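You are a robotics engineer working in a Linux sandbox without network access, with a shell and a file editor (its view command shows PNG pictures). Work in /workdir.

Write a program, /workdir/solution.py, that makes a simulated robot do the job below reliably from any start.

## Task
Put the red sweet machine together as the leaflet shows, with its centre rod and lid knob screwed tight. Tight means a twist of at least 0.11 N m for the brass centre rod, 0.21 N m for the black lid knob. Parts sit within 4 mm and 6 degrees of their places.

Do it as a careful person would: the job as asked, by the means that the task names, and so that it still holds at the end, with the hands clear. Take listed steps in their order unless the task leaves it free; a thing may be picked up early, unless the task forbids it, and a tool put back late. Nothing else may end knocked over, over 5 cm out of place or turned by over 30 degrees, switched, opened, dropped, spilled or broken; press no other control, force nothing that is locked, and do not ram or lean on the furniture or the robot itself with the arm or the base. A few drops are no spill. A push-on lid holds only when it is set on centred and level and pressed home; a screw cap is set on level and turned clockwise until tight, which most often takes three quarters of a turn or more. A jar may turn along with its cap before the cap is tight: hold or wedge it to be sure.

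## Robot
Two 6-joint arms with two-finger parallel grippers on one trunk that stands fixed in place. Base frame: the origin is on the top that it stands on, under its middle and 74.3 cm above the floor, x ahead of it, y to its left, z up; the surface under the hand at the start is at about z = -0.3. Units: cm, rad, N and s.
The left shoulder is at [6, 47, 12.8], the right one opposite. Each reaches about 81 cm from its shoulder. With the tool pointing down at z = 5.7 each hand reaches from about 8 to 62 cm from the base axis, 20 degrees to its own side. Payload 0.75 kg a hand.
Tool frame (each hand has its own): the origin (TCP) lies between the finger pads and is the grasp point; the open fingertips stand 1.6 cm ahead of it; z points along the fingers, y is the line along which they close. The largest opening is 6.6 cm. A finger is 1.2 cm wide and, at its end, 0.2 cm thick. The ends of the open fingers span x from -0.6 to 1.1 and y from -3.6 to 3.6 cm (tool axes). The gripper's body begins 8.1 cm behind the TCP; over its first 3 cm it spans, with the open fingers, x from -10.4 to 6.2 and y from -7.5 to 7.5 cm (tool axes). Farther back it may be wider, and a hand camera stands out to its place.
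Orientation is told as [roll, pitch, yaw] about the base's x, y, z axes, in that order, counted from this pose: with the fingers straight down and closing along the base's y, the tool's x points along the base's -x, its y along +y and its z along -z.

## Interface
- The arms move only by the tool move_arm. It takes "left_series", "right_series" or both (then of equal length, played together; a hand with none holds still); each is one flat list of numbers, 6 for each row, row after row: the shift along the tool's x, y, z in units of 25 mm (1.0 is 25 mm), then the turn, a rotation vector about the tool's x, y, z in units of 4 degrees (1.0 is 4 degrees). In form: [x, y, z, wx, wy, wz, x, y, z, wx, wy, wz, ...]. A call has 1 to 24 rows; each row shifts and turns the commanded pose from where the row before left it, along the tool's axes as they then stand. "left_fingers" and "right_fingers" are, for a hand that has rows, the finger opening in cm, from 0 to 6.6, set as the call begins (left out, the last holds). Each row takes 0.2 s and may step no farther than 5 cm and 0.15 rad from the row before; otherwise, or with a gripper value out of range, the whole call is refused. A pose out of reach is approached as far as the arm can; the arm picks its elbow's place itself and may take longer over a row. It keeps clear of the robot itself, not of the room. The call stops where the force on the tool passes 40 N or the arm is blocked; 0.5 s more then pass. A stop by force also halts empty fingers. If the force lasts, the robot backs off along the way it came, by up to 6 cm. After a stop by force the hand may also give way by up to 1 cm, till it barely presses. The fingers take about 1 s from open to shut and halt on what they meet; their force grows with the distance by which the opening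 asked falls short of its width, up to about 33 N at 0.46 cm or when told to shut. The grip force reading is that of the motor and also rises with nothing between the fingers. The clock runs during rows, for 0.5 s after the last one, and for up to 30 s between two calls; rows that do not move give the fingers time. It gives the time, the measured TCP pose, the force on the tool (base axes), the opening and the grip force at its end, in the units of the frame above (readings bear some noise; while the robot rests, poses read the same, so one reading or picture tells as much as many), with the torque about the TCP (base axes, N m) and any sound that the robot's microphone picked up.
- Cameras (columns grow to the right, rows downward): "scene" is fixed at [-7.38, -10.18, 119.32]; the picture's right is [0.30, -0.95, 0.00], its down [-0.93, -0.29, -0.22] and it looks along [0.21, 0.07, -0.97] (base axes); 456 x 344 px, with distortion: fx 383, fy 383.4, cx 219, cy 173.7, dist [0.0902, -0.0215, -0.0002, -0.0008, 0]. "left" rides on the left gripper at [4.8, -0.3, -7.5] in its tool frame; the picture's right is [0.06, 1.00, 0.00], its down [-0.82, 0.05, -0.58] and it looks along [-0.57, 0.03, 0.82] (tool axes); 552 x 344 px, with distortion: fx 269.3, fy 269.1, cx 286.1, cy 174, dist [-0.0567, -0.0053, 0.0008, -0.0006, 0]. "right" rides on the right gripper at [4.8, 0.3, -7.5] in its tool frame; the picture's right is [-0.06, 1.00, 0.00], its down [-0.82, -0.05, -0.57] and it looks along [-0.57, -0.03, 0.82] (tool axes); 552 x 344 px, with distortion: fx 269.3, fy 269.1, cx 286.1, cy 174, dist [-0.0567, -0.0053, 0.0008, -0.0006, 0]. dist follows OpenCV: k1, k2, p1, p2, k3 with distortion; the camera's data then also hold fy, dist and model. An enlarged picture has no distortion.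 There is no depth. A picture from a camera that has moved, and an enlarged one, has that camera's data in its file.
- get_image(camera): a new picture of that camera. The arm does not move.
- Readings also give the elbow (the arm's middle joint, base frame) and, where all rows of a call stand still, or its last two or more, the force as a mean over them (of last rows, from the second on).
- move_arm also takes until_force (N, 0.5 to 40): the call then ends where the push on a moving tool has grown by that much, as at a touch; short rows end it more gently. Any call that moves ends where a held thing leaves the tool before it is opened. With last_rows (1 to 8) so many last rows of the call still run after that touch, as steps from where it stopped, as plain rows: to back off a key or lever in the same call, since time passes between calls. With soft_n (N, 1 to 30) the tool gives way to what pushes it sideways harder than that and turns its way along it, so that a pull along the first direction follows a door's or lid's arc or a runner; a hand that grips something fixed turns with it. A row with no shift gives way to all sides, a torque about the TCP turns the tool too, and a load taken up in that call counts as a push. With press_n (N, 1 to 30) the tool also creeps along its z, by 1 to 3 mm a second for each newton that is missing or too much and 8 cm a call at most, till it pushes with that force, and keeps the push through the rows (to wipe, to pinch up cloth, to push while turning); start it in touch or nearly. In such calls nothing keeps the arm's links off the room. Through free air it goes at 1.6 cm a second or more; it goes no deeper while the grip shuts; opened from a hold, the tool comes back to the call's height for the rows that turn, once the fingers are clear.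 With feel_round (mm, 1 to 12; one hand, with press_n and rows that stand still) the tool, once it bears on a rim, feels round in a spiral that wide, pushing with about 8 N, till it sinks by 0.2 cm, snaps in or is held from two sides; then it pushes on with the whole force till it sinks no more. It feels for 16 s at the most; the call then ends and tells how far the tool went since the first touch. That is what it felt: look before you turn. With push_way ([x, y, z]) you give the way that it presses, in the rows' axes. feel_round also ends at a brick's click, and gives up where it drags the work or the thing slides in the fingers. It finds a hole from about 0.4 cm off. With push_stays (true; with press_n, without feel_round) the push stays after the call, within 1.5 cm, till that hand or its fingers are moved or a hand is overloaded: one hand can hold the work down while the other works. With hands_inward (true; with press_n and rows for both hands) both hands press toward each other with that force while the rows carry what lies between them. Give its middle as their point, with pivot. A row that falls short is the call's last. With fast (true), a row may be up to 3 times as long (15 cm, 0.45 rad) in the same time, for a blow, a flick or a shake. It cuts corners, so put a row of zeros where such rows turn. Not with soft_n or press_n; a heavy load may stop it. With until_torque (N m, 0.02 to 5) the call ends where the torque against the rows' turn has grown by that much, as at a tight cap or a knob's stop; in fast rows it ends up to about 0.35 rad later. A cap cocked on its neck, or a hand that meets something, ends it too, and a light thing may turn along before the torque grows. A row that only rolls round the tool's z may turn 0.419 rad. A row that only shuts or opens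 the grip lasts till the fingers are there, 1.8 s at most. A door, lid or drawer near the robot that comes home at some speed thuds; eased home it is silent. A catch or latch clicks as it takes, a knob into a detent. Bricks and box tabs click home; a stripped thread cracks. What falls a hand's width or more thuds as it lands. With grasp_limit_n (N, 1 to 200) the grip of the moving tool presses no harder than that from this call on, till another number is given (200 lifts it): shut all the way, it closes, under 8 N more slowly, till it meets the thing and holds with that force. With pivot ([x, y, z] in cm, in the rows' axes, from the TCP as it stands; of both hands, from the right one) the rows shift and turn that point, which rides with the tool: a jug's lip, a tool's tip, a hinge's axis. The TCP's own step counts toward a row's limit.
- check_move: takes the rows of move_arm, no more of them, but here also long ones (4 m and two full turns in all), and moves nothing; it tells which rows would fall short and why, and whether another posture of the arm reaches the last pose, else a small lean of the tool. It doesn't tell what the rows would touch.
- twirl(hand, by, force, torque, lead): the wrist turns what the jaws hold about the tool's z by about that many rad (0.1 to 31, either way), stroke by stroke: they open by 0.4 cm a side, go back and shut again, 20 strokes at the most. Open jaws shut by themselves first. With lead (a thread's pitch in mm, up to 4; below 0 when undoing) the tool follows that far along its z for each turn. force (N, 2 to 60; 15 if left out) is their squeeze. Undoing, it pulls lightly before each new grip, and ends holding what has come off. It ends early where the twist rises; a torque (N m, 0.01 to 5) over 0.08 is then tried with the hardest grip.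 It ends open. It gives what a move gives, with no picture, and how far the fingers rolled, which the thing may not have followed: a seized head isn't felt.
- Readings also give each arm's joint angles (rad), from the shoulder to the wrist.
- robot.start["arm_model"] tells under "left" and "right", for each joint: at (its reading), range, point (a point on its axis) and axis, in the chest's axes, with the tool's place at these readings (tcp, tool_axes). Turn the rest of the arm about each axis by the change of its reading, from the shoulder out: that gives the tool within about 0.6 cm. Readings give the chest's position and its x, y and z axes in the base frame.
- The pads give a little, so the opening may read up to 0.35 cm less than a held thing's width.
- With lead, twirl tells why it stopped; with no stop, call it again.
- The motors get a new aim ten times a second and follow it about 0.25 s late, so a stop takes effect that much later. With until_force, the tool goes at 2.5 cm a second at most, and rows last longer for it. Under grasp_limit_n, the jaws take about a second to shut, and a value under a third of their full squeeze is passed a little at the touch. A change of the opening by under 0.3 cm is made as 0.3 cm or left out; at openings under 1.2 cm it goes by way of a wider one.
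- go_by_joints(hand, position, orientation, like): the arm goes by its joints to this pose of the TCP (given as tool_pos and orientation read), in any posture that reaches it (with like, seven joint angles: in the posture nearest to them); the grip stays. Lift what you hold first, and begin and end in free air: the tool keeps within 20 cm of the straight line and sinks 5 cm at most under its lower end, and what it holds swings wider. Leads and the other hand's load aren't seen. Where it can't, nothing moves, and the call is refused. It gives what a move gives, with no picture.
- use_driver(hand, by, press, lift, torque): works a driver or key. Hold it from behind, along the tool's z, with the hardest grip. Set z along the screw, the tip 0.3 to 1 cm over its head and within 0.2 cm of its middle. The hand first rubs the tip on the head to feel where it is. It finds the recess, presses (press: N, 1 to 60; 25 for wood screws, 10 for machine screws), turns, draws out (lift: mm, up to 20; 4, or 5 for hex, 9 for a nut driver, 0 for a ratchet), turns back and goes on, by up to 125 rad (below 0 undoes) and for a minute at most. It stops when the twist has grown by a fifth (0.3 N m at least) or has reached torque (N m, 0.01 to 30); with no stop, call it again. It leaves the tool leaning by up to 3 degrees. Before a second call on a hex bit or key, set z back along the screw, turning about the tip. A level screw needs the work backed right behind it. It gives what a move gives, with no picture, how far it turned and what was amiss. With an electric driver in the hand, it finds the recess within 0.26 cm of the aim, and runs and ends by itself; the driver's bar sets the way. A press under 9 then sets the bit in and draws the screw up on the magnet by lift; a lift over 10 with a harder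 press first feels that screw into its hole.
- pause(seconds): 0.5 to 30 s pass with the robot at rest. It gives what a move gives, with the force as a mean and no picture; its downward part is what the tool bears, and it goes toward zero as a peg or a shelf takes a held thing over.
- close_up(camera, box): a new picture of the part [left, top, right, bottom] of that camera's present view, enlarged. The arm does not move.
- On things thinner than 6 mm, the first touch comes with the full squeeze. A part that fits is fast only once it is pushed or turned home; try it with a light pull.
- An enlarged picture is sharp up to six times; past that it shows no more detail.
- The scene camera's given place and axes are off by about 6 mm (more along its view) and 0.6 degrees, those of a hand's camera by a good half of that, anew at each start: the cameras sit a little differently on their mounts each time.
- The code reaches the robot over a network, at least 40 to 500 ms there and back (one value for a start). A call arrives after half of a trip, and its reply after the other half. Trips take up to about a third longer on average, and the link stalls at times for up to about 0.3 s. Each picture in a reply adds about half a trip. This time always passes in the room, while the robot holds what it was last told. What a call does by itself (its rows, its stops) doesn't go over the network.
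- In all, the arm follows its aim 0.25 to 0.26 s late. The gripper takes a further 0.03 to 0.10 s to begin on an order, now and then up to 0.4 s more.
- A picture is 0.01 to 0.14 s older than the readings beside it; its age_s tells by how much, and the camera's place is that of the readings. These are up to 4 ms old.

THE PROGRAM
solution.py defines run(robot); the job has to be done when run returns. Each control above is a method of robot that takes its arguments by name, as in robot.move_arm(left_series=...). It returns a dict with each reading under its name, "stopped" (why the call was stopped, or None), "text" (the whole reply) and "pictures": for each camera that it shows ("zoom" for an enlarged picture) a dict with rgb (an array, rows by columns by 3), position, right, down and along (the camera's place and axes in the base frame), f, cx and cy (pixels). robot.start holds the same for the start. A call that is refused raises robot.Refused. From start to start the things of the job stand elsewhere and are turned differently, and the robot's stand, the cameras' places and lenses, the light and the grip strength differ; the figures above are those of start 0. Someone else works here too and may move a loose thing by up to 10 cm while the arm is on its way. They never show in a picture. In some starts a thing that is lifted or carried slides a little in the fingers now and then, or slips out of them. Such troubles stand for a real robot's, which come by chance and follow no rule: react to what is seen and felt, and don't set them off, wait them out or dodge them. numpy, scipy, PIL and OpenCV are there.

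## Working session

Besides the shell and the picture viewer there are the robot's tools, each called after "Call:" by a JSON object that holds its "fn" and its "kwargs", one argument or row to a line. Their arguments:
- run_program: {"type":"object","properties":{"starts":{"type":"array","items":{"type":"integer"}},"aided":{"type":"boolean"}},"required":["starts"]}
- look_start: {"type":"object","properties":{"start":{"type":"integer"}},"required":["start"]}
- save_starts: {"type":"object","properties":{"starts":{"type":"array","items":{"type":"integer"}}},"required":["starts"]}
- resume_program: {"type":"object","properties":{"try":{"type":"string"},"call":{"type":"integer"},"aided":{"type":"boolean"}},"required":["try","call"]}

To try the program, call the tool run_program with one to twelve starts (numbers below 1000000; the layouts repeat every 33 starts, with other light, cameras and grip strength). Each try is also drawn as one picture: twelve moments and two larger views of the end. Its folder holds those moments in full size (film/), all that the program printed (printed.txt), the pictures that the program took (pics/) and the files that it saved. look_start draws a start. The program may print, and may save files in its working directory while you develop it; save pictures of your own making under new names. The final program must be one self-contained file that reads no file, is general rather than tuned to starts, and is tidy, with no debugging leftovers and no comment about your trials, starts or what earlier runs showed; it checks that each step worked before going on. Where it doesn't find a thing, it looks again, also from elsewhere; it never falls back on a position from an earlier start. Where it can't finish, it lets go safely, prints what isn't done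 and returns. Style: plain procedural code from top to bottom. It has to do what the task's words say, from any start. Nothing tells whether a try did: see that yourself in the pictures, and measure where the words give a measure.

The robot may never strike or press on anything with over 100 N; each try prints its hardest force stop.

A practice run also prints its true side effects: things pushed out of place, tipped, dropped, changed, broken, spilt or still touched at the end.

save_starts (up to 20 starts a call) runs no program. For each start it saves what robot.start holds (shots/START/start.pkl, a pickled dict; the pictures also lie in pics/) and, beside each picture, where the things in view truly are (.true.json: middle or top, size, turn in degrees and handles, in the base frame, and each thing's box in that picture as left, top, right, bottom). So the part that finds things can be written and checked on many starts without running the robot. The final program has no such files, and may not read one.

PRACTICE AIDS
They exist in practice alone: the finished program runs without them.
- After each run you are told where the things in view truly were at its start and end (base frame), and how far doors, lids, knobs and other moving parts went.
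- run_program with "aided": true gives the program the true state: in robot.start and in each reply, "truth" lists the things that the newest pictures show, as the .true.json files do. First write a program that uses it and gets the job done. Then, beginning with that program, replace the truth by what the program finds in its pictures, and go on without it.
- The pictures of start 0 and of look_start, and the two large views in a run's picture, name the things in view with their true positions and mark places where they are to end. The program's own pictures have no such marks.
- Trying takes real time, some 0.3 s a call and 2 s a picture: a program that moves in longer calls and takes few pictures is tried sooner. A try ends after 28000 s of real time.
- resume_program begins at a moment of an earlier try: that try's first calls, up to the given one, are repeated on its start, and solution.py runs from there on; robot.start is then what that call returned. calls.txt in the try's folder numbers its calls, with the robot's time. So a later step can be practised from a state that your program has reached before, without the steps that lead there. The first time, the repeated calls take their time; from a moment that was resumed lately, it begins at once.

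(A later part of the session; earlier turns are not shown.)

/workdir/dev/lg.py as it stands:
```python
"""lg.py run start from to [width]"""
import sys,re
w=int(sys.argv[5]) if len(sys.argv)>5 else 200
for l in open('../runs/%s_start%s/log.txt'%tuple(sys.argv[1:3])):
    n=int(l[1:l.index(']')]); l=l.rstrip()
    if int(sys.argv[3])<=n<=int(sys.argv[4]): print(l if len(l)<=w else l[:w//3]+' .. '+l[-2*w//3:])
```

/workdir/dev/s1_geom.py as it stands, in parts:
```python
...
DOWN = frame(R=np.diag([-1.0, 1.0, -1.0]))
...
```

Call:
{"fn": "run_program", "kwargs": {
  "starts": [100,101,102,103,104,105,106,108,109,110,112,113],
  "aided": true
}}

```text
start 100: the program ran to its end; ended at 3609 s after 1499 calls; force stops 0; side effects: none; picture: runs/039_start100/film.png
truly, at the start (base frame, cm): red sweet machine body middle [37.6, 14.9, 6.0], turned 94.0 degrees; grooved corner post middle [37.4, -12.1, 6.1], turned -91.0 degrees; grooved corner post middle [44.1, -12.2, 6.1], turned -91.0 degrees; grooved corner post middle [37.3, -19.1, 6.1], turned -91.0 degrees; grooved corner post middle [44.0, -19.2, 6.1], turned -91.0 degrees; yellow-edged window pane middle [28.8, 38.0, 5.2], turned -115.0 degrees; yellow-edged window pane middle [33.4, 35.9, 5.2], turned -115.0 degrees; yellow-edged window pane middle [38.3, 33.6, 5.2], turned -115.0 degrees; yellow-edged window pane middle [42.8, 31.5, 5.2], turned -115.0 degrees; coin plate middle [28.5, 2.0, 0.6], turned 123.0 degrees; white dispensing wheel middle [15.4, 0.0, 0.4], turned 108.0 degrees; square red lid middle [34.0, -41.7, 0.6], turned 46.0 degrees; brass centre rod middle [47.7, 0.4, 5.1], turned -82.0 degrees; black lid knob middle [19.5, 13.0, 0.1], turned -146.0 degrees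; holed post rack middle [36.8, -15.6, 0.2], turned -91.0 degrees; slotted pane rack middle [35.8, 34.7, 0.5], turned -115.0 degrees
truly, at the end (base frame, cm): red sweet machine body middle [37.6, 14.9, 6.0], turned 94.0 degrees; grooved corner post middle [30.4, 19.7, 14.2], turned -86.0 degrees; grooved corner post middle [40.8, 20.3, 14.2], turned -87.0 degrees; grooved corner post middle [41.5, 10.0, 14.2], turned -85.0 degrees; grooved corner post middle [31.1, 9.3, 14.2], turned -86.0 degrees; yellow-edged window pane middle [35.6, 20.0, 15.1], turned -177.0 degrees; yellow-edged window pane middle [30.7, 14.5, 15.1], turned -86.0 degrees; yellow-edged window pane middle [41.1, 15.1, 15.1], turned 93.0 degrees; yellow-edged window pane middle [36.2, 9.6, 15.1], turned 4.0 degrees; coin plate middle [44.3, 15.4, 6.9], turned 94.0 degrees; white dispensing wheel middle [35.9, 14.7, 9.1], turned 94.0 degrees; blue stirrer middle [35.9, 14.8, 11.0], turned 3.0 degrees; square red lid middle [35.8, 14.7, 21.2], turned 4.0 degrees; black lid knob middle [35.9, 14.8, 23.5], turned -86.0 degrees; slotted pane rack middle [35.5, 34.9, 0.5], turned -115.0 degrees
[349] Trying again: drop rod
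[551] The rod held a twist of 0.19 N m.
[571] Trying again: drop post 3
[762] Trying again: drop post 2
[885] The right arm goes on by relative steps: it found no way there; nothing moved
[1161] Trying again: drop pane 4
[1491] The knob held a twist of 0.29 N m.
[1498] The sweet machine is assembled.

start 101: the program ran to its end; ended at 2934 s after 1554 calls; force stops 0; side effects: none; picture: runs/039_start101/film.png
truly, at the start (base frame, cm): red sweet machine body middle [22.7, 3.1, 6.2], turned -79.0 degrees; grooved corner post middle [28.6, -15.6, 6.3], turned -94.0 degrees; grooved corner post middle [35.3, -16.1, 6.3], turned -94.0 degrees; grooved corner post middle [28.1, -22.6, 6.3], turned -94.0 degrees; grooved corner post middle [34.7, -23.1, 6.3], turned -94.0 degrees; yellow-edged window pane middle [30.3, 31.4, 5.4], turned -87.0 degrees; yellow-edged window pane middle [35.3, 31.6, 5.4], turned -87.0 degrees; yellow-edged window pane middle [40.7, 31.9, 5.4], turned -87.0 degrees; yellow-edged window pane middle [45.7, 32.2, 5.4], turned -87.0 degrees; coin plate middle [45.9, -10.4, 0.8], turned -43.0 degrees; white dispensing wheel middle [14.6, 20.9, 0.5], turned 75.0 degrees; blue stirrer middle [41.6, 7.9, 0.0], turned -105.0 degrees; square red lid middle [24.8, -38.0, 0.7], turned 143.0 degrees; brass centre rod middle [45.1, -2.7, 5.3], turned -87.0 degrees; black lid knob middle [48.9, -20.8, 0.2], turned -161.0 degrees; holed post rack middle [27.8, -19.0, 0.3], turned -94.0 degrees
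truly, at the end (base frame, cm): red sweet machine body middle [22.7, 3.1, 6.2], turned -79.0 degrees; grooved corner post middle [28.5, 9.5, 14.4], turned -79.0 degrees; grooved corner post middle [20.2, -2.6, 14.4], turned 100.0 degrees; grooved corner post middle [30.4, -0.7, 14.4], turned -79.0 degrees; grooved corner post middle [18.3, 7.6, 14.4], turned -79.0 degrees; yellow-edged window pane middle [29.4, 4.5, 15.3], turned 101.0 degrees; yellow-edged window pane middle [19.3, 2.5, 15.3], turned 101.0 degrees; yellow-edged window pane middle [25.3, -1.6, 15.3], turned -169.0 degrees; blue stirrer middle [24.4, 3.4, 11.1], turned -169.0 degrees; square red lid middle [24.3, 3.3, 21.4], turned 11.0 degrees; brass centre rod middle [24.3, 3.4, 17.8], turned -57.0 degrees; black lid knob middle [24.3, 3.4, 23.7], turned -77.0 degrees; slotted pane rack middle [37.1, 31.8, 0.6], turned -87.0 degrees
[191] Trying again: the coin plate has slid in the fingers
[405] Trying again: drop rod
[606] The rod held a twist of 0.24 N m.
[625] Trying again: drop post 1
[798] Trying again: drop post 3
[1202] Trying again: drop pane 3
[1545] The knob held a twist of 0.33 N m.
[1552] The sweet machine is assembled.

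start 102: the program ran to its end; ended at 3578 s after 1345 calls; force stops 0; side effects: none; picture: runs/039_start102/film.png
truly, at the start (base frame, cm): red sweet machine body middle [23.5, -14.3, 6.5], turned -101.0 degrees; grooved corner post middle [27.8, -32.9, 6.6], turned -84.0 degrees; grooved corner post middle [34.5, -32.3, 6.6], turned -84.0 degrees; grooved corner post middle [28.5, -39.9, 6.6], turned -84.0 degrees; grooved corner post middle [35.2, -39.2, 6.6], turned -84.0 degrees; yellow-edged window pane middle [14.5, 17.3, 5.7], turned -90.0 degrees; yellow-edged window pane middle [19.5, 17.3, 5.7], turned -90.0 degrees; yellow-edged window pane middle [24.9, 17.3, 5.7], turned -90.0 degrees; yellow-edged window pane middle [29.9, 17.3, 5.7], turned -90.0 degrees; coin plate middle [41.1, -10.4, 1.1], turned 69.0 degrees; white dispensing wheel middle [20.6, 1.4, 0.8], turned -84.0 degrees; blue stirrer middle [47.4, 5.8, 0.3], turned 69.0 degrees; square red lid middle [24.8, -56.1, 1.0], turned -116.0 degrees; brass centre rod middle [50.0, -16.7, 5.6], turned -71.0 degrees; black lid knob middle [51.6, -33.9, 0.5], turned -25.0 degrees; holed post rack middle [27.6, -36.4, 0.6], turned -84.0 degrees
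truly, at the end (base frame, cm): red sweet machine body middle [23.4, -14.3, 6.5], turned -101.0 degrees; grooved corner post middle [31.3, -10.6, 14.7], turned 78.0 degrees; grooved corner post middle [29.2, -20.8, 14.7], turned 79.0 degrees; grooved corner post middle [22.7, -38.8, 2.4], turned 101.0 degrees; grooved corner post middle [29.8, -40.7, 2.4], turned 100.0 degrees; yellow-edged window pane middle [14.5, 17.3, 5.7], turned -90.0 degrees; yellow-edged window pane middle [19.5, 17.3, 5.7], turned -90.0 degrees; yellow-edged window pane middle [24.9, 17.3, 5.7], turned -90.0 degrees; yellow-edged window pane middle [29.9, 17.3, 5.7], turned -90.0 degrees; coin plate middle [16.9, -13.0, 7.4], turned -101.0 degrees; white dispensing wheel middle [25.1, -14.6, 9.5], turned 140.0 degrees; blue stirrer middle [25.2, -14.6, 11.4], turned 78.0 degrees; square red lid middle [24.8, -56.1, 1.0], turned -116.0 degrees; brass centre rod middle [25.1, -14.6, 18.2], turned -171.0 degrees; black lid knob middle [51.6, -33.9, 0.5], turned -25.0 degrees; holed post rack middle [27.6, -36.5, 0.6], turned -84.0 degrees
[311] Trying again: the stirrer has slid in the fingers
[372] Trying again: drop rod
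[560] The rod held a twist of 0.25 N m.
[579] Trying again: drop post 1
[779] Trying again: drop post 4
[1082] Trying again: the post 4 can't be found
un
    try: old(Spy(robot))
  File "solution.py", line 1946, in run
    persist(robot, advance, kind, place)
  File "solution.py", line 2110, in _persist
    def _persist(old,robot,*a): DBG.update(ready=len(a)>1,screwing=None); old(robot,*a); checkpoint(a[1] if len(a)>1 else 'bearings')
  File "solution.py", line 1912, in persist
    find_lost_things(robot)
  File "solution.py", line 2133, in _find_lost_things
    if DBG['nf']>1: raise RuntimeError(str(t))
RuntimeError: the post 4 can't be found

start 103: the program ran to its end; ended at 2452 s after 1051 calls; force stops 0; side effects: none; picture: runs/039_start103/film.png
truly, at the start (base frame, cm): red sweet machine body middle [28.6, 6.0, 6.8], turned -94.0 degrees; grooved corner post middle [32.4, -15.4, 7.0], turned -74.0 degrees; grooved corner post middle [38.8, -13.6, 7.0], turned -74.0 degrees; grooved corner post middle [34.3, -22.2, 7.0], turned -74.0 degrees; grooved corner post middle [40.7, -20.4, 7.0], turned -74.0 degrees; yellow-edged window pane middle [26.9, 35.2, 6.0], turned -90.0 degrees; yellow-edged window pane middle [31.9, 35.2, 6.0], turned -90.0 degrees; yellow-edged window pane middle [37.3, 35.2, 6.0], turned -90.0 degrees; yellow-edged window pane middle [42.3, 35.1, 6.0], turned -90.0 degrees; coin plate middle [10.9, -7.5, 1.4], turned 146.0 degrees; white dispensing wheel middle [14.1, 15.9, 1.2], turned -90.0 degrees; blue stirrer middle [42.7, 20.0, 0.7], turned -73.0 degrees; square red lid middle [9.9, -23.7, 1.4], turned -74.0 degrees; brass centre rod middle [45.3, -6.4, 6.0], turned -69.0 degrees; black lid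 knob middle [13.6, -1.9, 0.9], turned 57.0 degrees; holed post rack middle [32.8, -18.9, 1.0], turned -74.0 degrees
truly, at the end (base frame, cm): red sweet machine body middle [28.6, 6.0, 6.8], turned -94.0 degrees; grooved corner post middle [35.9, 10.8, 15.1], turned -94.0 degrees; grooved corner post middle [25.4, 11.4, 15.1], turned -93.0 degrees; grooved corner post middle [35.2, 0.4, 15.1], turned -93.0 degrees; grooved corner post middle [35.4, -16.4, 2.8], turned -143.0 degrees; yellow-edged window pane middle [26.9, 35.2, 6.0], turned -90.0 degrees; yellow-edged window pane middle [31.9, 35.2, 6.0], turned -90.0 degrees; yellow-edged window pane middle [37.3, 35.2, 6.0], turned -90.0 degrees; yellow-edged window pane middle [42.3, 35.1, 6.0], turned -90.0 degrees; coin plate middle [21.9, 6.4, 7.7], turned -94.0 degrees; white dispensing wheel middle [30.3, 5.9, 9.9], turned 150.0 degrees; blue stirrer middle [30.3, 5.9, 11.8], turned 177.0 degrees; square red lid middle [9.9, -23.7, 1.4], turned -74.0 degrees; brass centre rod middle [30.3, 5.9, 18.5], turned -8.0 degrees; black lid knob middle [13.6, -1.9, 0.9], turned 57.0 degrees; slotted pane rack middle [34.6, 35.2, 1.3], turned -90.0 degrees
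[371] Trying again: drop rod
[578] The rod held a twist of 0.21 N m.
[598] Trying again: drop post 1
[784] Trying again: drop post 3
[920] Trying again: the post 3 isn't where it was
[1049] Trying again: no grasp brings a post to its place
[1051] Trying again: no grasp brings a post to its place
[1051] Trying again: no grasp brings a post to its place
[1051] Trying again: no grasp brings a post to its place
[1051] Trying again: no grasp brings a post to its place
[1051] Trying again: no grasp brings a post to its place
[1051] Trying again: no grasp brings a post to its place
[1051] Trying again: no grasp brings a post to its place
[1051] Trying again: no grasp brings a post to its place
[1051] Stopped because no grasp brings a post to its place. Not done: post, pane, lid, knob.

start 104: the program ran to its end; ended at 2279 s after 1112 calls; force stops 0; side effects: none; picture: runs/039_start104/film.png
truly, at the start (base frame, cm): red sweet machine body middle [16.7, 0.4, 6.6], turned -171.0 degrees; grooved corner post middle [18.9, -14.6, 6.8], turned -87.0 degrees; grooved corner post middle [25.6, -14.3, 6.8], turned -87.0 degrees; grooved corner post middle [19.2, -21.6, 6.8], turned -87.0 degrees; grooved corner post middle [25.9, -21.3, 6.8], turned -87.0 degrees; yellow-edged window pane middle [9.6, 27.4, 5.8], turned -74.0 degrees; yellow-edged window pane middle [14.4, 28.8, 5.8], turned -74.0 degrees; yellow-edged window pane middle [19.6, 30.3, 5.8], turned -74.0 degrees; yellow-edged window pane middle [24.4, 31.7, 5.8], turned -74.0 degrees; coin plate middle [35.4, -18.7, 1.2], turned -83.0 degrees; white dispensing wheel middle [41.2, -1.6, 1.0], turned -114.0 degrees; blue stirrer middle [34.6, 17.4, 0.5], turned -78.0 degrees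; square red lid middle [42.0, -35.6, 1.2], turned 12.0 degrees; brass centre rod middle [41.6, -11.6, 5.8], turned -58.0 degrees; black lid knob middle [30.1, -39.0, 0.7], turned -1.0 degrees; sweet machine leaflet middle [61.7, 5.8, 13.0], turned -79.0 degrees
truly, at the end (base frame, cm): red sweet machine body middle [16.8, 0.4, 6.6], turned -171.0 degrees; grooved corner post middle [12.7, -7.2, 14.9], turned 10.0 degrees; grooved corner post middle [11.0, 3.1, 14.9], turned 9.0 degrees; grooved corner post middle [23.0, -5.5, 14.9], turned 9.0 degrees; grooved corner post middle [21.4, 4.7, 14.9], turned -81.0 degrees; yellow-edged window pane middle [9.8, 26.2, 6.9], turned -75.0 degrees; yellow-edged window pane middle [17.8, -6.3, 15.7], turned 10.0 degrees; yellow-edged window pane middle [22.2, -0.3, 15.7], turned 99.0 degrees; yellow-edged window pane middle [16.1, 3.9, 15.7], turned 9.0 degrees; coin plate middle [15.6, 7.0, 7.5], turned -171.0 degrees; white dispensing wheel middle [17.0, -1.3, 9.7], turned 69.0 degrees; blue stirrer middle [17.0, -1.3, 11.6], turned 9.0 degrees; square red lid middle [42.0, -35.6, 1.2], turned 12.0 degrees; brass centre rod middle [17.0, -1.3, 18.3], turned 62.0 degrees; black lid knob middle [30.1, -39.0, 0.7], turned -1.0 degrees; slotted pane rack middle [17.1, 29.6, 1.1], turned -74.0 degrees
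[350] Trying again: drop rod
[533] The rod held a twist of 0.16 N m.
[552] Trying again: drop post 1
[717] Trying again: drop post 3
[1111] Trying again: drop pane 2
[1112] Trying again: no clear way for the left arm
[1112] Trying again: no clear way for the left arm
[1112] Trying again: no clear way for the left arm
[1112] Trying again: no clear way for the left arm
[1112] Trying again: no clear way for the left arm
[1112] Trying again: no clear way for the left arm
[1112] Trying again: no clear way for the left arm
[1112] Trying again: no clear way for the left arm
[1112] Trying again: no clear way for the left arm
[1112] Stopped because no clear way for the left arm. Not done: pane, lid, knob.
[1112] The left hand isn't clear: no clear way for the left arm

start 105: the program ran to its end; ended at 3337 s after 1557 calls; force stops 0; side effects: none; picture: runs/039_start105/film.png
truly, at the start (base frame, cm): red sweet machine body middle [28.8, 6.4, 6.2], turned -88.0 degrees; grooved corner post middle [22.4, -8.7, 6.4], turned -80.0 degrees; grooved corner post middle [29.0, -7.6, 6.4], turned -80.0 degrees; grooved corner post middle [23.6, -15.6, 6.4], turned -80.0 degrees; grooved corner post middle [30.2, -14.5, 6.4], turned -80.0 degrees; yellow-edged window pane middle [28.7, 31.7, 5.4], turned -62.0 degrees; yellow-edged window pane middle [33.2, 34.1, 5.4], turned -62.0 degrees; yellow-edged window pane middle [37.9, 36.6, 5.4], turned -62.0 degrees; yellow-edged window pane middle [42.4, 38.9, 5.4], turned -62.0 degrees; coin plate middle [44.2, 1.9, 0.8], turned 26.0 degrees; white dispensing wheel middle [10.0, 21.3, 0.6], turned 2.0 degrees; blue stirrer middle [34.3, 20.0, 0.1], turned -95.0 degrees; square red lid middle [40.2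, -37.4, 0.8], turned 69.0 degrees; brass centre rod middle [41.9, -10.0, 5.4], turned -112.0 degrees; black lid knob middle [12.0, 8.2, 0.3], turned 125.0 degrees; holed post rack middle [22.5, -12.2, 0.4], turned -80.0 degrees
truly, at the end (base frame, cm): red sweet machine body middle [28.9, 6.4, 6.2], turned -88.0 degrees; grooved corner post middle [35.9, 1.3, 14.5], turned -89.0 degrees; grooved corner post middle [25.5, 1.1, 14.5], turned -179.0 degrees; grooved corner post middle [25.2, 11.5, 14.5], turned -89.0 degrees; yellow-edged window pane middle [25.3, 6.3, 15.3], turned 91.0 degrees; yellow-edged window pane middle [35.8, 6.5, 15.3], turned 91.0 degrees; yellow-edged window pane middle [30.4, 11.6, 15.3], turned -179.0 degrees; yellow-edged window pane middle [30.6, 1.2, 15.3], turned -178.0 degrees; coin plate middle [22.2, 6.1, 7.1], turned -88.0 degrees; white dispensing wheel middle [30.5, 6.4, 9.3], turned -88.0 degrees; blue stirrer middle [30.6, 6.5, 11.2], turned 94.0 degrees; square red lid middle [30.6, 6.3, 21.5], turned 91.0 degrees; brass centre rod middle [30.6, 6.4, 17.9], turned -130.0 degrees; black lid knob middle [30.5, 6.4, 23.8], turned 89.0 degrees; slotted pane rack middle [35.5, 35.3, 0.7], turned -62.0 degrees
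[350] Trying again: drop rod
[546] The rod held a twist of 0.18 N m.
[571] Trying again: drop post 3
[770] Trying again: drop post 2
[1172] Trying again: drop pane 4
[1375] Trying again: the knob has slid in the fingers
[1388] Trying again: the knob has slid in the fingers
[1549] The knob held a twist of 0.32 N m.
[1556] The sweet machine is assembled.

start 106: the program ran to its end; ended at 2562 s after 1168 calls; force stops 0; side effects: vendor pane is still touched; picture: runs/039_start106/film.png
truly, at the start (base frame, cm): red sweet machine body middle [23.4, -8.4, 6.0], turned -87.0 degrees; grooved corner post middle [36.9, -29.7, 6.2], turned -92.0 degrees; grooved corner post middle [43.6, -29.9, 6.2], turned -92.0 degrees; grooved corner post middle [36.8, -36.7, 6.2], turned -92.0 degrees; grooved corner post middle [43.5, -36.9, 6.2], turned -92.0 degrees; yellow-edged window pane middle [17.3, 22.7, 5.2], turned -104.0 degrees; yellow-edged window pane middle [22.1, 21.5, 5.2], turned -104.0 degrees; yellow-edged window pane middle [27.4, 20.3, 5.2], turned -104.0 degrees; yellow-edged window pane middle [32.3, 19.1, 5.2], turned -104.0 degrees; coin plate middle [36.9, -7.0, 0.6], turned -84.0 degrees; white dispensing wheel middle [30.8, 7.1, 0.4], turned -90.0 degrees; blue stirrer middle [44.1, 6.8, -0.1], turned -161.0 degrees; square red lid middle [24.5, -49.9, 0.6], turned 76.0 degrees; brass centre rod middle [32.2, -23.2, 5.2], turned -60.0 degrees; black lid knob middle [3.6, -16.7, 0.1], turned -143.0 degrees; holed post rack middle [36.3, -33.2, 0.2], turned -92.0 degrees
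truly, at the end (base frame, cm): red sweet machine body middle [23.4, -8.4, 6.0], turned -87.0 degrees; grooved corner post middle [30.5, -13.3, 14.3], turned 92.0 degrees; grooved corner post middle [19.6, -3.4, 14.3], turned 93.0 degrees; grooved corner post middle [30.0, -2.9, 14.3], turned -177.0 degrees; grooved corner post middle [20.1, -13.8, 14.3], turned 93.0 degrees; yellow-edged window pane middle [17.3, 22.7, 5.2], turned -104.0 degrees; yellow-edged window pane middle [22.1, 21.5, 5.2], turned -104.0 degrees; yellow-edged window pane middle [24.9, -3.1, 15.1], turned -177.0 degrees; yellow-edged window pane middle [26.2, -47.0, 35.6], turned -175.0 degrees; coin plate middle [16.7, -8.7, 6.9], turned -87.0 degrees; white dispensing wheel middle [25.0, -8.3, 9.1], turned 151.0 degrees; blue stirrer middle [25.2, -8.3, 11.0], turned -87.0 degrees; square red lid middle [24.5, -49.9, 0.6], turned 76.0 degrees; brass centre rod middle [25.1, -8.3, 17.7], turned 121.0 degrees; black lid knob middle [3.6, -16.7, 0.1], turned -143.0 degrees; holed post rack middle [36.3, -33.2, 0.2], turned -92.0 degrees
[359] Trying again: drop rod
[556] The rod held a twist of 0.22 N m.
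[575] Trying again: drop post 1
[647] Trying again: the post 1 has slid in the fingers
[661] Trying again: the post 1 has slid in the fingers
[727] Trying again: the post 2 has slid in the fingers
[790] Trying again: drop post 3
[1028] Trying again: a straight move of the left hand is out of reach
[1043] Trying again: a straight move of the left hand is out of reach
[1058] Trying again: a straight move of the left hand is out of reach
[1071] Trying again: a straight move of the left hand is out of reach
[1086] Trying again: a straight move of the left hand is out of reach
[1099] Trying again: a straight move of the left hand is out of reach
[1113] Trying again: a straight move of the left hand is out of reach
[1128] Trying again: a straight move of the left hand is out of reach
[1143] Trying again: the pane 2 has slid in the fingers
[1165] Stopped because a part gets no nearer to its place. Not done: pane, lid, knob.

start 108: the program ran to its end; ended at 3011 s after 1564 calls; force stops 0; side effects: none; picture: runs/039_start108/film.png
truly, at the start (base frame, cm): red sweet machine body middle [26.3, 0.0, 6.0], turned -91.0 degrees; grooved corner post middle [30.2, -23.3, 6.2], turned -97.0 degrees; grooved corner post middle [36.8, -24.0, 6.2], turned -97.0 degrees; grooved corner post middle [29.4, -30.2, 6.2], turned -97.0 degrees; grooved corner post middle [36.0, -31.0, 6.2], turned -97.0 degrees; yellow-edged window pane middle [20.2, 29.0, 5.2], turned -80.0 degrees; yellow-edged window pane middle [25.1, 29.9, 5.2], turned -80.0 degrees; yellow-edged window pane middle [30.4, 30.8, 5.2], turned -80.0 degrees; yellow-edged window pane middle [35.3, 31.7, 5.2], turned -80.0 degrees; coin plate middle [8.6, -17.0, 0.6], turned 123.0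 degrees; white dispensing wheel middle [14.1, 14.5, 0.4], turned -91.0 degrees; square red lid middle [25.8, -44.6, 0.6], turned 128.0 degrees; brass centre rod middle [30.1, -16.3, 5.1], turned -90.0 degrees; black lid knob middle [43.1, -8.5, 0.1], turned 88.0 degrees; holed post rack middle [29.3, -26.7, 0.2], turned -97.0 degrees; slotted pane rack middle [27.8, 30.3, 0.5], turned -80.0 degrees
truly, at the end (base frame, cm): red sweet machine body middle [26.3, 0.0, 6.0], turned -91.0 degrees; grooved corner post middle [22.7, -5.1, 14.3], turned 89.0 degrees; grooved corner post middle [33.3, 5.1, 14.3], turned -91.0 degrees; grooved corner post middle [33.1, -5.3, 14.3], turned 89.0 degrees; grooved corner post middle [22.9, 5.3, 14.3], turned -91.0 degrees; yellow-edged window pane middle [28.0, -5.2, 15.1], turned -1.0 degrees; yellow-edged window pane middle [28.1, 5.2, 15.1], turned 178.0 degrees; yellow-edged window pane middle [22.8, 0.1, 15.1], turned 89.0 degrees; yellow-edged window pane middle [33.2, -0.1, 15.1], turned 89.0 degrees; coin plate middle [19.6, 0.1, 6.9], turned -91.0 degrees; white dispensing wheel middle [28.0, 0.1, 9.1], turned 152.0 degrees; blue stirrer middle [28.0, -0.1, 11.0], turned 89.0 degrees; square red lid middle [27.9, -0.1, 21.2], turned -1.0 degrees; brass centre rod middle [28.0, 0.0, 17.7], turned 108.0 degrees; black lid knob middle [28.0, 0.0, 23.5], turned 64.0 degrees; slotted pane rack middle [27.8, 30.4, 0.5], turned -79.0 degrees
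[371] Trying again: drop rod
[584] The rod held a twist of 0.31 N m.
[610] Trying again: drop post 1
[785] Trying again: drop post 3
[1197] Trying again: drop pane 3
[1555] The knob held a twist of 0.33 N m.
[1563] The sweet machine is assembled.

start 109: the program ran to its end; ended at 3449 s after 1651 calls; force stops 0; side effects: none; picture: runs/039_start109/film.png
truly, at the start (base frame, cm): red sweet machine body middle [15.6, 4.4, 6.0], turned -179.0 degrees; grooved corner post middle [32.1, -10.8, 6.1], turned -85.0 degrees; grooved corner post middle [38.7, -10.2, 6.1], turned -85.0 degrees; grooved corner post middle [32.7, -17.7, 6.1], turned -85.0 degrees; grooved corner post middle [39.3, -17.2, 6.1], turned -85.0 degrees; yellow-edged window pane middle [22.6, 25.6, 5.2], turned -73.0 degrees; yellow-edged window pane middle [27.3, 27.1, 5.2], turned -73.0 degrees; yellow-edged window pane middle [32.5, 28.7, 5.2], turned -73.0 degrees; yellow-edged window pane middle [37.3, 30.2, 5.2], turned -73.0 degrees; coin plate middle [46.3, 0.9, 0.6], turned 178.0 degrees; white dispensing wheel middle [5.6, 30.2, 0.4], turned 91.0 degrees; blue stirrer middle [36.2, 9.5, -0.1], turned 38.0 degrees; square red lid middle [39.9, -34.4, 0.6], turned 167.0 degrees; brass centre rod middle [29.5, -4.5, 5.1], turned -77.0 degrees; black lid knob middle [14.6, -16.2, 0.1], turned -90.0 degrees; holed post rack middle [31.9, -14.3, 0.2], turned -85.0 degrees
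truly, at the end (base frame, cm): red sweet machine body middle [15.6, 4.4, 6.0], turned -179.0 degrees; grooved corner post middle [10.3, 7.8, 14.2], turned -89.0 degrees; grooved corner post middle [20.9, -2.5, 14.2], turned 1.0 degrees; grooved corner post middle [10.5, -2.6, 14.2], turned 180.0 degrees; yellow-edged window pane middle [15.7, -2.5, 15.1], turned 0.0 degrees; yellow-edged window pane middle [15.5, 7.9, 15.1], turned -179.0 degrees; yellow-edged window pane middle [20.8, 2.8, 15.1], turned 91.0 degrees; yellow-edged window pane middle [10.4, 2.7, 15.1], turned 91.0 degrees; coin plate middle [15.5, 11.1, 6.9], turned -179.0 degrees; blue stirrer middle [15.6, 2.7, 11.0], turned 91.0 degrees; square red lid middle [15.6, 2.5, 21.2], turned -179.0 degrees; brass centre rod middle [15.6, 2.7, 17.7], turned -55.0 degrees; black lid knob middle [15.6, 2.7, 23.5], turned 27.0 degrees; slotted pane rack middle [29.9, 27.9, 0.5], turned -73.0 degrees
[263] Trying again: the wheel doesn't go into its seat
[378] Trying again: drop rod
[586] The rod held a twist of 0.21 N m.
[606] Trying again: drop post 1
[789] Trying again: drop post 3
[1212] Trying again: drop pane 3
[1273] Trying again: the pane 3 has slid in the fingers
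[1346] Trying again: the lid has slipped out of the fingers
[1417] Trying again: the lid doesn't go into its seat
[1643] The knob held a twist of 0.32 N m.
[1650] The sweet machine is assembled.

start 110: the program ran to its end; ended at 3289 s after 1533 calls; force stops 0; side effects: none; picture: runs/039_start110/film.png
truly, at the start (base frame, cm): red sweet machine body middle [29.5, 3.0, 6.1], turned -93.0 degrees; grooved corner post middle [32.8, -15.8, 6.2], turned -86.0 degrees; grooved corner post middle [39.5, -15.4, 6.2], turned -86.0 degrees; grooved corner post middle [33.2, -22.8, 6.2], turned -86.0 degrees; grooved corner post middle [39.9, -22.3, 6.2], turned -86.0 degrees; yellow-edged window pane middle [22.9, 32.0, 5.3], turned -95.0 degrees; yellow-edged window pane middle [27.9, 31.6, 5.3], turned -95.0 degrees; yellow-edged window pane middle [33.2, 31.1, 5.3], turned -95.0 degrees; yellow-edged window pane middle [38.2, 30.7, 5.3], turned -95.0 degrees; coin plate middle [4.5, -14.4, 0.7], turned -19.0 degrees; white dispensing wheel middle [47.7, 6.2, 0.4], turned -113.0 degrees; blue stirrer middle [9.7, 19.2, -0.1], turned -57.0 degrees; square red lid middle [27.6, -39.7, 0.6], turned 155.0 degrees; brass centre rod middle [45.1, -9.3, 5.2], turned -90.0 degrees; black lid knob middle [10.4, 6.8, 0.1], turned 105.0 degrees; holed post rack middle [32.5, -19.3, 0.2], turned -86.0 degrees
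truly, at the end (base frame, cm): red sweet machine body middle [29.5, 3.0, 6.1], turned -93.0 degrees; grooved corner post middle [36.7, 7.9, 14.3], turned -93.0 degrees; grooved corner post middle [26.2, 8.4, 14.3], turned -93.0 degrees; grooved corner post middle [25.8, -2.0, 14.3], turned 87.0 degrees; grooved corner post middle [36.2, -2.5, 14.3], turned -92.0 degrees; yellow-edged window pane middle [26.0, 3.3, 15.2], turned 87.0 degrees; yellow-edged window pane middle [31.4, 8.1, 15.2], turned 176.0 degrees; yellow-edged window pane middle [30.9, -2.3, 15.2], turned 177.0 degrees; yellow-edged window pane middle [36.4, 2.7, 15.2], turned 87.0 degrees; coin plate middle [22.8, 3.3, 7.0], turned 87.0 degrees; white dispensing wheel middle [31.1, 2.9, 9.1], turned 149.0 degrees; blue stirrer middle [31.2, 3.0, 11.0], turned -2.0 degrees; square red lid middle [31.2, 2.8, 21.3], turned 87.0 degrees; brass centre rod middle [31.2, 2.9, 17.8], turned -45.0 degrees; black lid knob middle [31.2, 2.9, 23.6], turned -178.0 degrees; slotted pane rack middle [30.5, 31.3, 0.5], turned -95.0 degrees
[180] Trying again: the coin plate has slipped out of the fingers
[398] Trying again: drop rod
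[579] The rod held a twist of 0.21 N m.
[598] Trying again: drop post 1
[785] Trying again: drop post 3
[1169] Trying again: drop pane 4
[1524] The knob held a twist of 0.29 N m.
[1531] The sweet machine is assembled.

start 112: the program ran to its end; ended at 2912 s after 1490 calls; force stops 0; side effects: none; picture: runs/039_start112/film.png
truly, at the start (base frame, cm): red sweet machine body middle [15.7, 7.8, 6.5], turned -87.0 degrees; grooved corner post middle [15.8, -8.4, 6.7], turned -77.0 degrees; grooved corner post middle [22.4, -6.9, 6.7], turned -77.0 degrees; grooved corner post middle [17.3, -15.2, 6.7], turned -77.0 degrees; grooved corner post middle [23.9, -13.7, 6.7], turned -77.0 degrees; yellow-edged window pane middle [21.7, 36.0, 5.7], turned -87.0 degrees; yellow-edged window pane middle [26.7, 36.2, 5.7], turned -87.0 degrees; yellow-edged window pane middle [32.1, 36.5, 5.7], turned -87.0 degrees; yellow-edged window pane middle [37.1, 36.8, 5.7], turned -87.0 degrees; coin plate middle [30.8, 1.9, 1.1], turned -34.0 degrees; white dispensing wheel middle [20.5, 22.5, 0.9], turned -97.0 degrees; blue stirrer middle [32.4, 24.7, 0.4], turned -80.0 degrees; square red lid middle [29.4, -34.6, 1.1], turned -69.0 degrees; brass centre rod middle [39.9, -2.3, 5.6], turned -99.0 degrees; black lid knob middle [39.9, 10.0, 0.6], turned 26.0 degrees; sweet machine leaflet middle [56.5, 19.0, 12.9], turned -96.0 degrees
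truly, at the end (base frame, cm): red sweet machine body middle [15.7, 7.8, 6.5], turned -87.0 degrees; grooved corner post middle [12.0, 12.9, 14.8], turned -87.0 degrees; grooved corner post middle [12.5, 2.5, 14.8], turned 92.0 degrees; yellow-edged window pane middle [12.3, 7.7, 15.6], turned 93.0 degrees; coin plate middle [9.0, 7.5, 7.4], turned -87.0 degrees; square red lid middle [17.3, 7.9, 21.7], turned -178.0 degrees; black lid knob middle [17.4, 7.9, 24.0], turned -15.0 degrees; slotted pane rack middle [29.5, 36.4, 1.0], turned -87.0 degrees
[348] Trying again: drop rod
[542] The rod held a twist of 0.28 N m.
[562] Trying again: drop post 1
[743] Trying again: drop post 2
[1149] Trying again: drop pane 4
[1482] The knob held a twist of 0.30 N m.
[1489] The sweet machine is assembled.

start 113: the program ran to its end; ended at 3199 s after 1577 calls; force stops 0; side effects: none; picture: runs/039_start113/film.png
truly, at the start (base frame, cm): red sweet machine body middle [32.0, 4.9, 6.7], turned -88.0 degrees; grooved corner post middle [30.1, -9.7, 6.8], turned -91.0 degrees; grooved corner post middle [36.8, -9.8, 6.8], turned -91.0 degrees; grooved corner post middle [29.9, -16.7, 6.8], turned -91.0 degrees; grooved corner post middle [36.6, -16.8, 6.8], turned -91.0 degrees; yellow-edged window pane middle [18.9, 33.1, 5.9], turned -88.0 degrees; yellow-edged window pane middle [23.9, 33.3, 5.9], turned -88.0 degrees; yellow-edged window pane middle [29.3, 33.5, 5.9], turned -88.0 degrees; yellow-edged window pane middle [34.3, 33.7, 5.9], turned -88.0 degrees; coin plate middle [45.3, -25.1, 1.3], turned -169.0 degrees; white dispensing wheel middle [32.8, 20.1, 1.0], turned -98.0 degrees; blue stirrer middle [43.2, 21.3, 0.5], turned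 -155.0 degrees; square red lid middle [23.8, -35.6, 1.2], turned 76.0 degrees; brass centre rod middle [45.9, -2.5, 5.8], turned -107.0 degrees; black lid knob middle [8.3, 12.2, 0.7], turned 81.0 degrees; holed post rack middle [29.5, -13.2, 0.8], turned -91.0 degrees
truly, at the end (base frame, cm): red sweet machine body middle [32.0, 4.9, 6.7], turned -88.0 degrees; grooved corner post middle [39.1, -0.1, 14.9], turned -89.0 degrees; grooved corner post middle [28.4, 10.0, 14.9], turned -88.0 degrees; grooved corner post middle [38.8, 10.2, 14.9], turned -88.0 degrees; grooved corner post middle [28.7, -0.4, 14.9], turned -88.0 degrees; yellow-edged window pane middle [28.5, 4.8, 15.8], turned 91.0 degrees; yellow-edged window pane middle [38.9, 5.1, 15.8], turned 92.0 degrees; yellow-edged window pane middle [33.8, -0.3, 15.8], turned 2.0 degrees; yellow-edged window pane middle [33.6, 10.1, 15.8], turned -179.0 degrees; coin plate middle [25.3, 4.6, 7.6], turned -88.0 degrees; white dispensing wheel middle [33.7, 4.9, 9.7], turned 151.0 degrees; blue stirrer middle [33.8, 4.9, 11.6], turned 91.0 degrees; square red lid middle [33.6, 4.9, 21.9], turned -89.0 degrees; brass centre rod middle [33.7, 4.9, 18.4], turned -115.0 degrees; black lid knob middle [33.7, 4.9, 24.2], turned 63.0 degrees; slotted pane rack middle [26.6, 33.4, 1.1], turned -88.0 degrees
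[380] Trying again: drop rod
[565] The rod held a twist of 0.18 N m.
[585] Trying again: drop post 1
[632] Trying again: the post 1 isn't where it was
[800] Trying again: drop post 4
[1193] Trying again: drop pane 4
[1567] The knob held a twist of 0.29 N m.
[1575] The sweet machine is assembled.
```

```bash
cd /workdir/dev
python3 lg.py 039 106 1000 1168 200 | head -40; python3 lg.py 039 110 165 262 200; ls ../runs/039_start110 | grep -E "coin|_0?(1[6-9]|2[0-6])" | head -50
```

```text
[1004] inspect pane 1 bo:0.95/90 bo:0.85/88 pa:0.73/165 (-0.21 0.16 -0.06|-1.8 1.3 0.9) TRUE [-5.21  0.08 15.95] yaw -90 tilt 0  err [ 0.   -0.04  0.04]
[1004]   off goal (0.05 0.02 0.04|0.1 -0.1 0.8)
[1004] CHECKPOINT pane t=0 real=2713
[1006] PICK pane 2 left tilt -45 [-2.   0.   9.8]
[1008] look pane 2 pa:0.95/141 pa:0.91/135 pa:0.95/141 pa:0.90/134 .. a:0.70/103 pa:0.92/137 pa:0.93/138 (-0.02 0.04 -0.07|1.4 0.1 -0.4) TRUE [-27.     8.63   6.05] yaw -17 tilt 2  err [ 0.01 -0.23 -0.05]
[1012] look pane 2 pa:0.90/216 pa:0.88/80 pa:0.61/56 pa:0.79/72 pa:0.41/37 pa:0.87/79 pa:0.64/59 (-0.02 -0.03 0.06|-1.1 -0.1 0.3) TRUE [-27.     8.63   6.05] yaw -17 tilt 2  err [ 0.03 -0.2   0.01]
[1015]   settled (0.01 0.00 -0.01|-0.0 -0.1 0.2) from 0.02
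[1016]   width 0.17
[1028] hold pane 2 bo:0.89/89 bo:0.81/79 bo:0.88/7 pa:0.41/132 pa:0.77/253 pa:0.77/253 (-0.32 -0.01 -0.21|-0.2 3.5 0.0) TRUE [ 0.06  5.11 28.15] yaw 0 tilt 4  err [ 0.12 -0.01  0.1 ]
[1028] PRINT Trying again: a straight move of the left hand is out of reach
[1043] hold pane 2 bo:0.93/97 bo:0.93/104 bo:0.60/6 pa:0.70/252 pa:0.70/252 pa:0.70/252 (0.06 -0.02 0.01|-0.1 0.2 0.3) TRUE [ 0.16  5.1  28.15] yaw 0 tilt 4  err [0.04 0.02 0.08]
[1043] PRINT Trying again: a straight move of the left hand is out of reach
[1058] hold pane 2 bo:0.93/100 bo:0.89/87 bo:0.64/7 pa:0.72/244 pa:0.72/244 pa:0.72/244 (0.06 0.02 -0.01|0.3 -0.1 -0.1) TRUE [ 0.16  5.1  28.35] yaw 0 tilt 4  err [ 0.02 -0.    0.04]
[1058] PRINT Trying again: a straight move of the left hand is out of reach
[1071] hold pane 2 bo:0.91/115 bo:0.95/100 bo:0.78/7 pa:0.69/229 pa:0.69/229 pa:0.69/229 (-0.01 0.06 0.00|-0.4 0.2 -0.1) TRUE [ 0.05  5.01 28.45] yaw 0 tilt 4  err [ 0.04 -0.04  0.08]
[1071] PRINT Trying again: a straight move of the left hand is out of reach
[1086] hold pane 2 bo:0.93/99 bo:0.89/114 bo:0.57/4 pa:0.68/241 pa:0.68/241 pa:0.68/241 (-0.03 -0.06 -0.04|0.1 -0.2 0.8) TRUE [ 0.17  5.3  28.35] yaw 0 tilt 4  err [0.05 0.01 0.05]
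[1086] PRINT Trying again: a straight move of the left hand is out of reach
[1099] hold pane 2 bo:0.94/103 bo:0.90/109 bo:0.62/5 pa:0.64/208 pa:0.64/208 pa:0.64/208 (-0.02 0.02 -0.01|0.1 0.2 0.3) TRUE [ 0.16  5.2  28.15] yaw 0 tilt 4  err [0.07 0.02 0.07]
[1099] PRINT Trying again: a straight move of the left hand is out of reach
[1113] hold pane 2 bo:0.90/99 bo:0.92/104 bo:0.50/4 pa:0.72/246 pa:0.72/246 pa:0.72/246 (0.00 0.01 -0.00|-0.0 -0.2 -0.0) TRUE [ 0.16  5.2  28.35] yaw 0 tilt 4  err [0.1  0.01 0.08]
[1113] PRINT Trying again: a straight move of the left hand is out of reach
[1128] hold pane 2 bo:0.89/96 bo:0.94/104 bo:0.57/4 pa:0.69/230 pa:0.69/230 pa:0.69/230 (0.09 0.03 -0.02|0.0 0.3 -0.8) TRUE [ 0.07  5.31 28.45] yaw 0 tilt 4  err [0.01 0.01 0.  ]
[1128] PRINT Trying again: a straight move of the left hand is out of reach
[1143] hold pane 2 bo:0.87/96 bo:0.98/92 bo:0.56/5 pa:0.28/90 pa:0.33/108 pa:0.66/231 (-0.63 0.01 -0.31|-0.0 6.4 0.2) TRUE [ 0.56  5.18 28.25] yaw 0 tilt 11  err [ 0.12 -0.01  0.01]
[1143] PRINT Trying again: the pane 2 has slid in the fingers
[1146] PICK pane 2 right tilt -90 [-2.  0.  7.]
[1148] look pane 2 pa:0.73/138 pa:0.75/141 pa:0.74/140 pa:0.74/139 .. 0.74/139 pa:0.72/136 pa:0.75/142 (0.11 -0.04 -0.14|-0.2 0.3 -0.3) TRUE [-15.64  -5.89  24.75] yaw -33 tilt 35  err [ 0.1  -0.04 -0.07]
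[1152] look pane 2 pa:0.70/229 pa:0.70/229 pa:0.70/229 pa:0.83/113 .. a:0.40/55 pa:0.83/113 pa:0.83/113 (0.07 0.08 -0.02|0.1 -0.0 -0.4) TRUE [-15.64  -5.89  24.75] yaw -33 tilt 35  err [ 0.01 -0.08 -0.13]
[1160]   settled (-0.23 0.05 0.21|-0.2 0.2 0.1) from 0.26
[1161]   width 0.17
[1165] PRINT Stopped because a part gets no nearer to its place. Not done: pane, lid, knob.
[168]   confirm knob True kn:0.54/26 kn:0.52/25 kn:0.62/30 kn:0.74/34 kn:0.74/34 kn:0.72/33 kn:0.67/31 kn:0.74/34 kn:0.52/24 off 0.21
[168] CHECKPOINT bearings t=0 real=768
[169] PICK coin plate right tilt 8 [0.  0.  4.7]
[171] look coin plate co:0.87/89 co:0.89/91 co:0.88/90 co:0.86/88 co:0.87/89 co:0.87/89 co:0.86/88 (0.08 -0.02 0.07|-0.1 -0.1 -0.0) TRUE [ 18.68 -25.76   1.45] yaw 74 tilt 40  err [ 0.08 -0.14 -0.1 ]
[174] look coin plate co:0.79/140 co:0.97/74 co:0.97/74 co:0.99/75 co:0.97/74 co:0.91/69 co:0.91/69 (0.07 0.05 -0.06|0.3 0.3 0.1) TRUE [ 18.68 -25.76   1.45] yaw 74 tilt 40  err [ 0.03 -0.05 -0.11]
[177]   settled (0.04 0.00 -0.08|0.0 0.1 0.1) from 0.08
[178]   width 5.89
[180] STOP stopped in row 9 (right hand): the held thing left the tool; the commanded pose is now the measured one
[180] SOUND heard: thud
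[180] PRINT Trying again: the coin plate has slipped out of the fingers
[201] SURVEY [17. -4.  0.] 3
[201] guess coin plate 0.09@8.7
[205]   confirm coin plate False co:0.32/27 co:0.21/18 co:0.16/13 co:0.28/22 co:0.15/13 co:0.13/13 co:0.19/18 co:0.23/16 co:0.26/17 off 8.20
[205] guess coin plate 0.33@0.3
[209]   confirm coin plate True co:0.59/57 co:0.82/80 co:0.82/80 co:0.95/78 co:0.94/77 co:0.95/78 co:0.95/78 co:0.96/79 co:0.95/78 off 0.10
[209] PICK coin plate right tilt 8 [0.  0.  4.7]
[211] look coin plate co:0.75/76 co:0.75/77 co:0.75/77 co:0.76/78 co:0.73/74 co:0.75/77 co:0.74/75 (-0.03 0.08 -0.12|0.3 0.3 -0.4) TRUE [ 16.48 -18.06   1.55] yaw -53 tilt 141  err [-0.05 -0.18 -0.16]
[215] look coin plate co:0.85/151 co:0.92/70 co:0.93/71 co:0.93/71 co:0.92/70 co:0.91/69 co:0.92/70 (0.01 -0.01 0.08|0.2 -0.3 0.1) TRUE [ 16.48 -18.06   1.55] yaw -53 tilt 141  err [-0.01 -0.14 -0.1 ]
[220]   settled (0.01 0.03 0.00|0.0 0.1 -0.0) from 0.24
[221]   width 5.89
[235] hold coin plate bo:0.97/262 bo:0.94/145 bo:0.84/166 co:0.70/158 co:0.73/164 co:0.73/165 (-0.06 -0.07 0.04|-0.3 -0.3 -0.0) TRUE [ 0.15 -8.4  14.65] yaw -180 tilt 179  err [-0.06  0.01  0.02]
[236]   settled (-0.07 -0.09 0.17|0.1 0.2 0.1) from 0.16
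[254]   low (4 -26 6.26|2)(11 -35 5.71|2)(2 -27 5.72|1)(0 -30 5.15 ..  4.63|1)(-2 1 4.43|3)(7 -2 4.04|-2)(-1 2 3.98|1)(9 2 3.61|1)(6 0 3.45|2)(8 0 2.89|1)(5 2 2.43|1)(7 2 2.17|1)(10 1 2.02|1)(9 1 1.76|-0)
o0159_015_confcoinplate.jpg
o0164_016_confstirrer.jpg
o0168_017_confknob.jpg
o0171_018_lookcoinplate.jpg
o0174_019_lookcoinplate.jpg
o0205_020_confcoinplate.jpg
o0209_021_confcoinplate.jpg
o0211_022_lookcoinplate.jpg
o0215_023_lookcoinplate.jpg
o0235_024_holdcoinplate.jpg
o0235_025_holdcoinplate.jpg
o0235_026_holdcoinplate.jpg
o0264_027_inspectcoinplate.jpg
o0264_028_inspectcoinplate.jpg
state_168.pkl
state_264.pkl
```

```bash
cd /workdir/dev; cat mont.py; rm -f ../pics/m.png; python3 mont.py 4 480 ../runs/039_start110/o0174_019* ../runs/039_start110/o0171_018* ../runs/039_start110/o0211_022* ../runs/039_start110/o0215_023* ../runs/039_start110/o0235_02* ../runs/039_start110/o0264_027* ../runs/039_start113/o*holdcoin* $(ls ../runs/039_start113/o*inspectcoin* | head -1)
```

```text
import sys,cv2,glob,numpy as np,os
def mont(ims,cols,out='/workdir/pics/m.png',w=None,gain=1.0,labels=None):
    w=w or ims[0].shape[1]; h=int(w*ims[0].shape[0]/ims[0].shape[1]); o=[]
    for k,i in enumerate(ims):
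        s=min(w/i.shape[1],h/i.shape[0]); j=cv2.resize(i,(int(i.shape[1]*s),int(i.shape[0]*s)),interpolation=cv2.INTER_AREA if s<1 else cv2.INTER_CUBIC)
        c=np.zeros((h,w,3),np.uint8); c[:j.shape[0],:j.shape[1]]=j
        if gain!=1: c=(255*(c/255.)**(1/gain)).astype(np.uint8)
        if labels: cv2.putText(c,str(labels[k]),(3,14),0,0.5,(0,255,255),1)
        o.append(c)
    while len(o)%cols: o.append(np.zeros((h,w,3),np.uint8))
    cv2.imwrite(out,np.vstack([np.hstack(o[i:i+cols]) for i in range(0,len(o),cols)]))
if __name__=='__main__':
    os.path.exists('/workdir/pics/m.png') and os.remove('/workdir/pics/m.png')
    cols,w=int(sys.argv[1]),int(sys.argv[2]); fs=sys.argv[3:]
    mont([cv2.imread(f) for f in fs],cols,w=w,gain=1.4,labels=[os.path.basename(f)[:-4] for f in fs])
```

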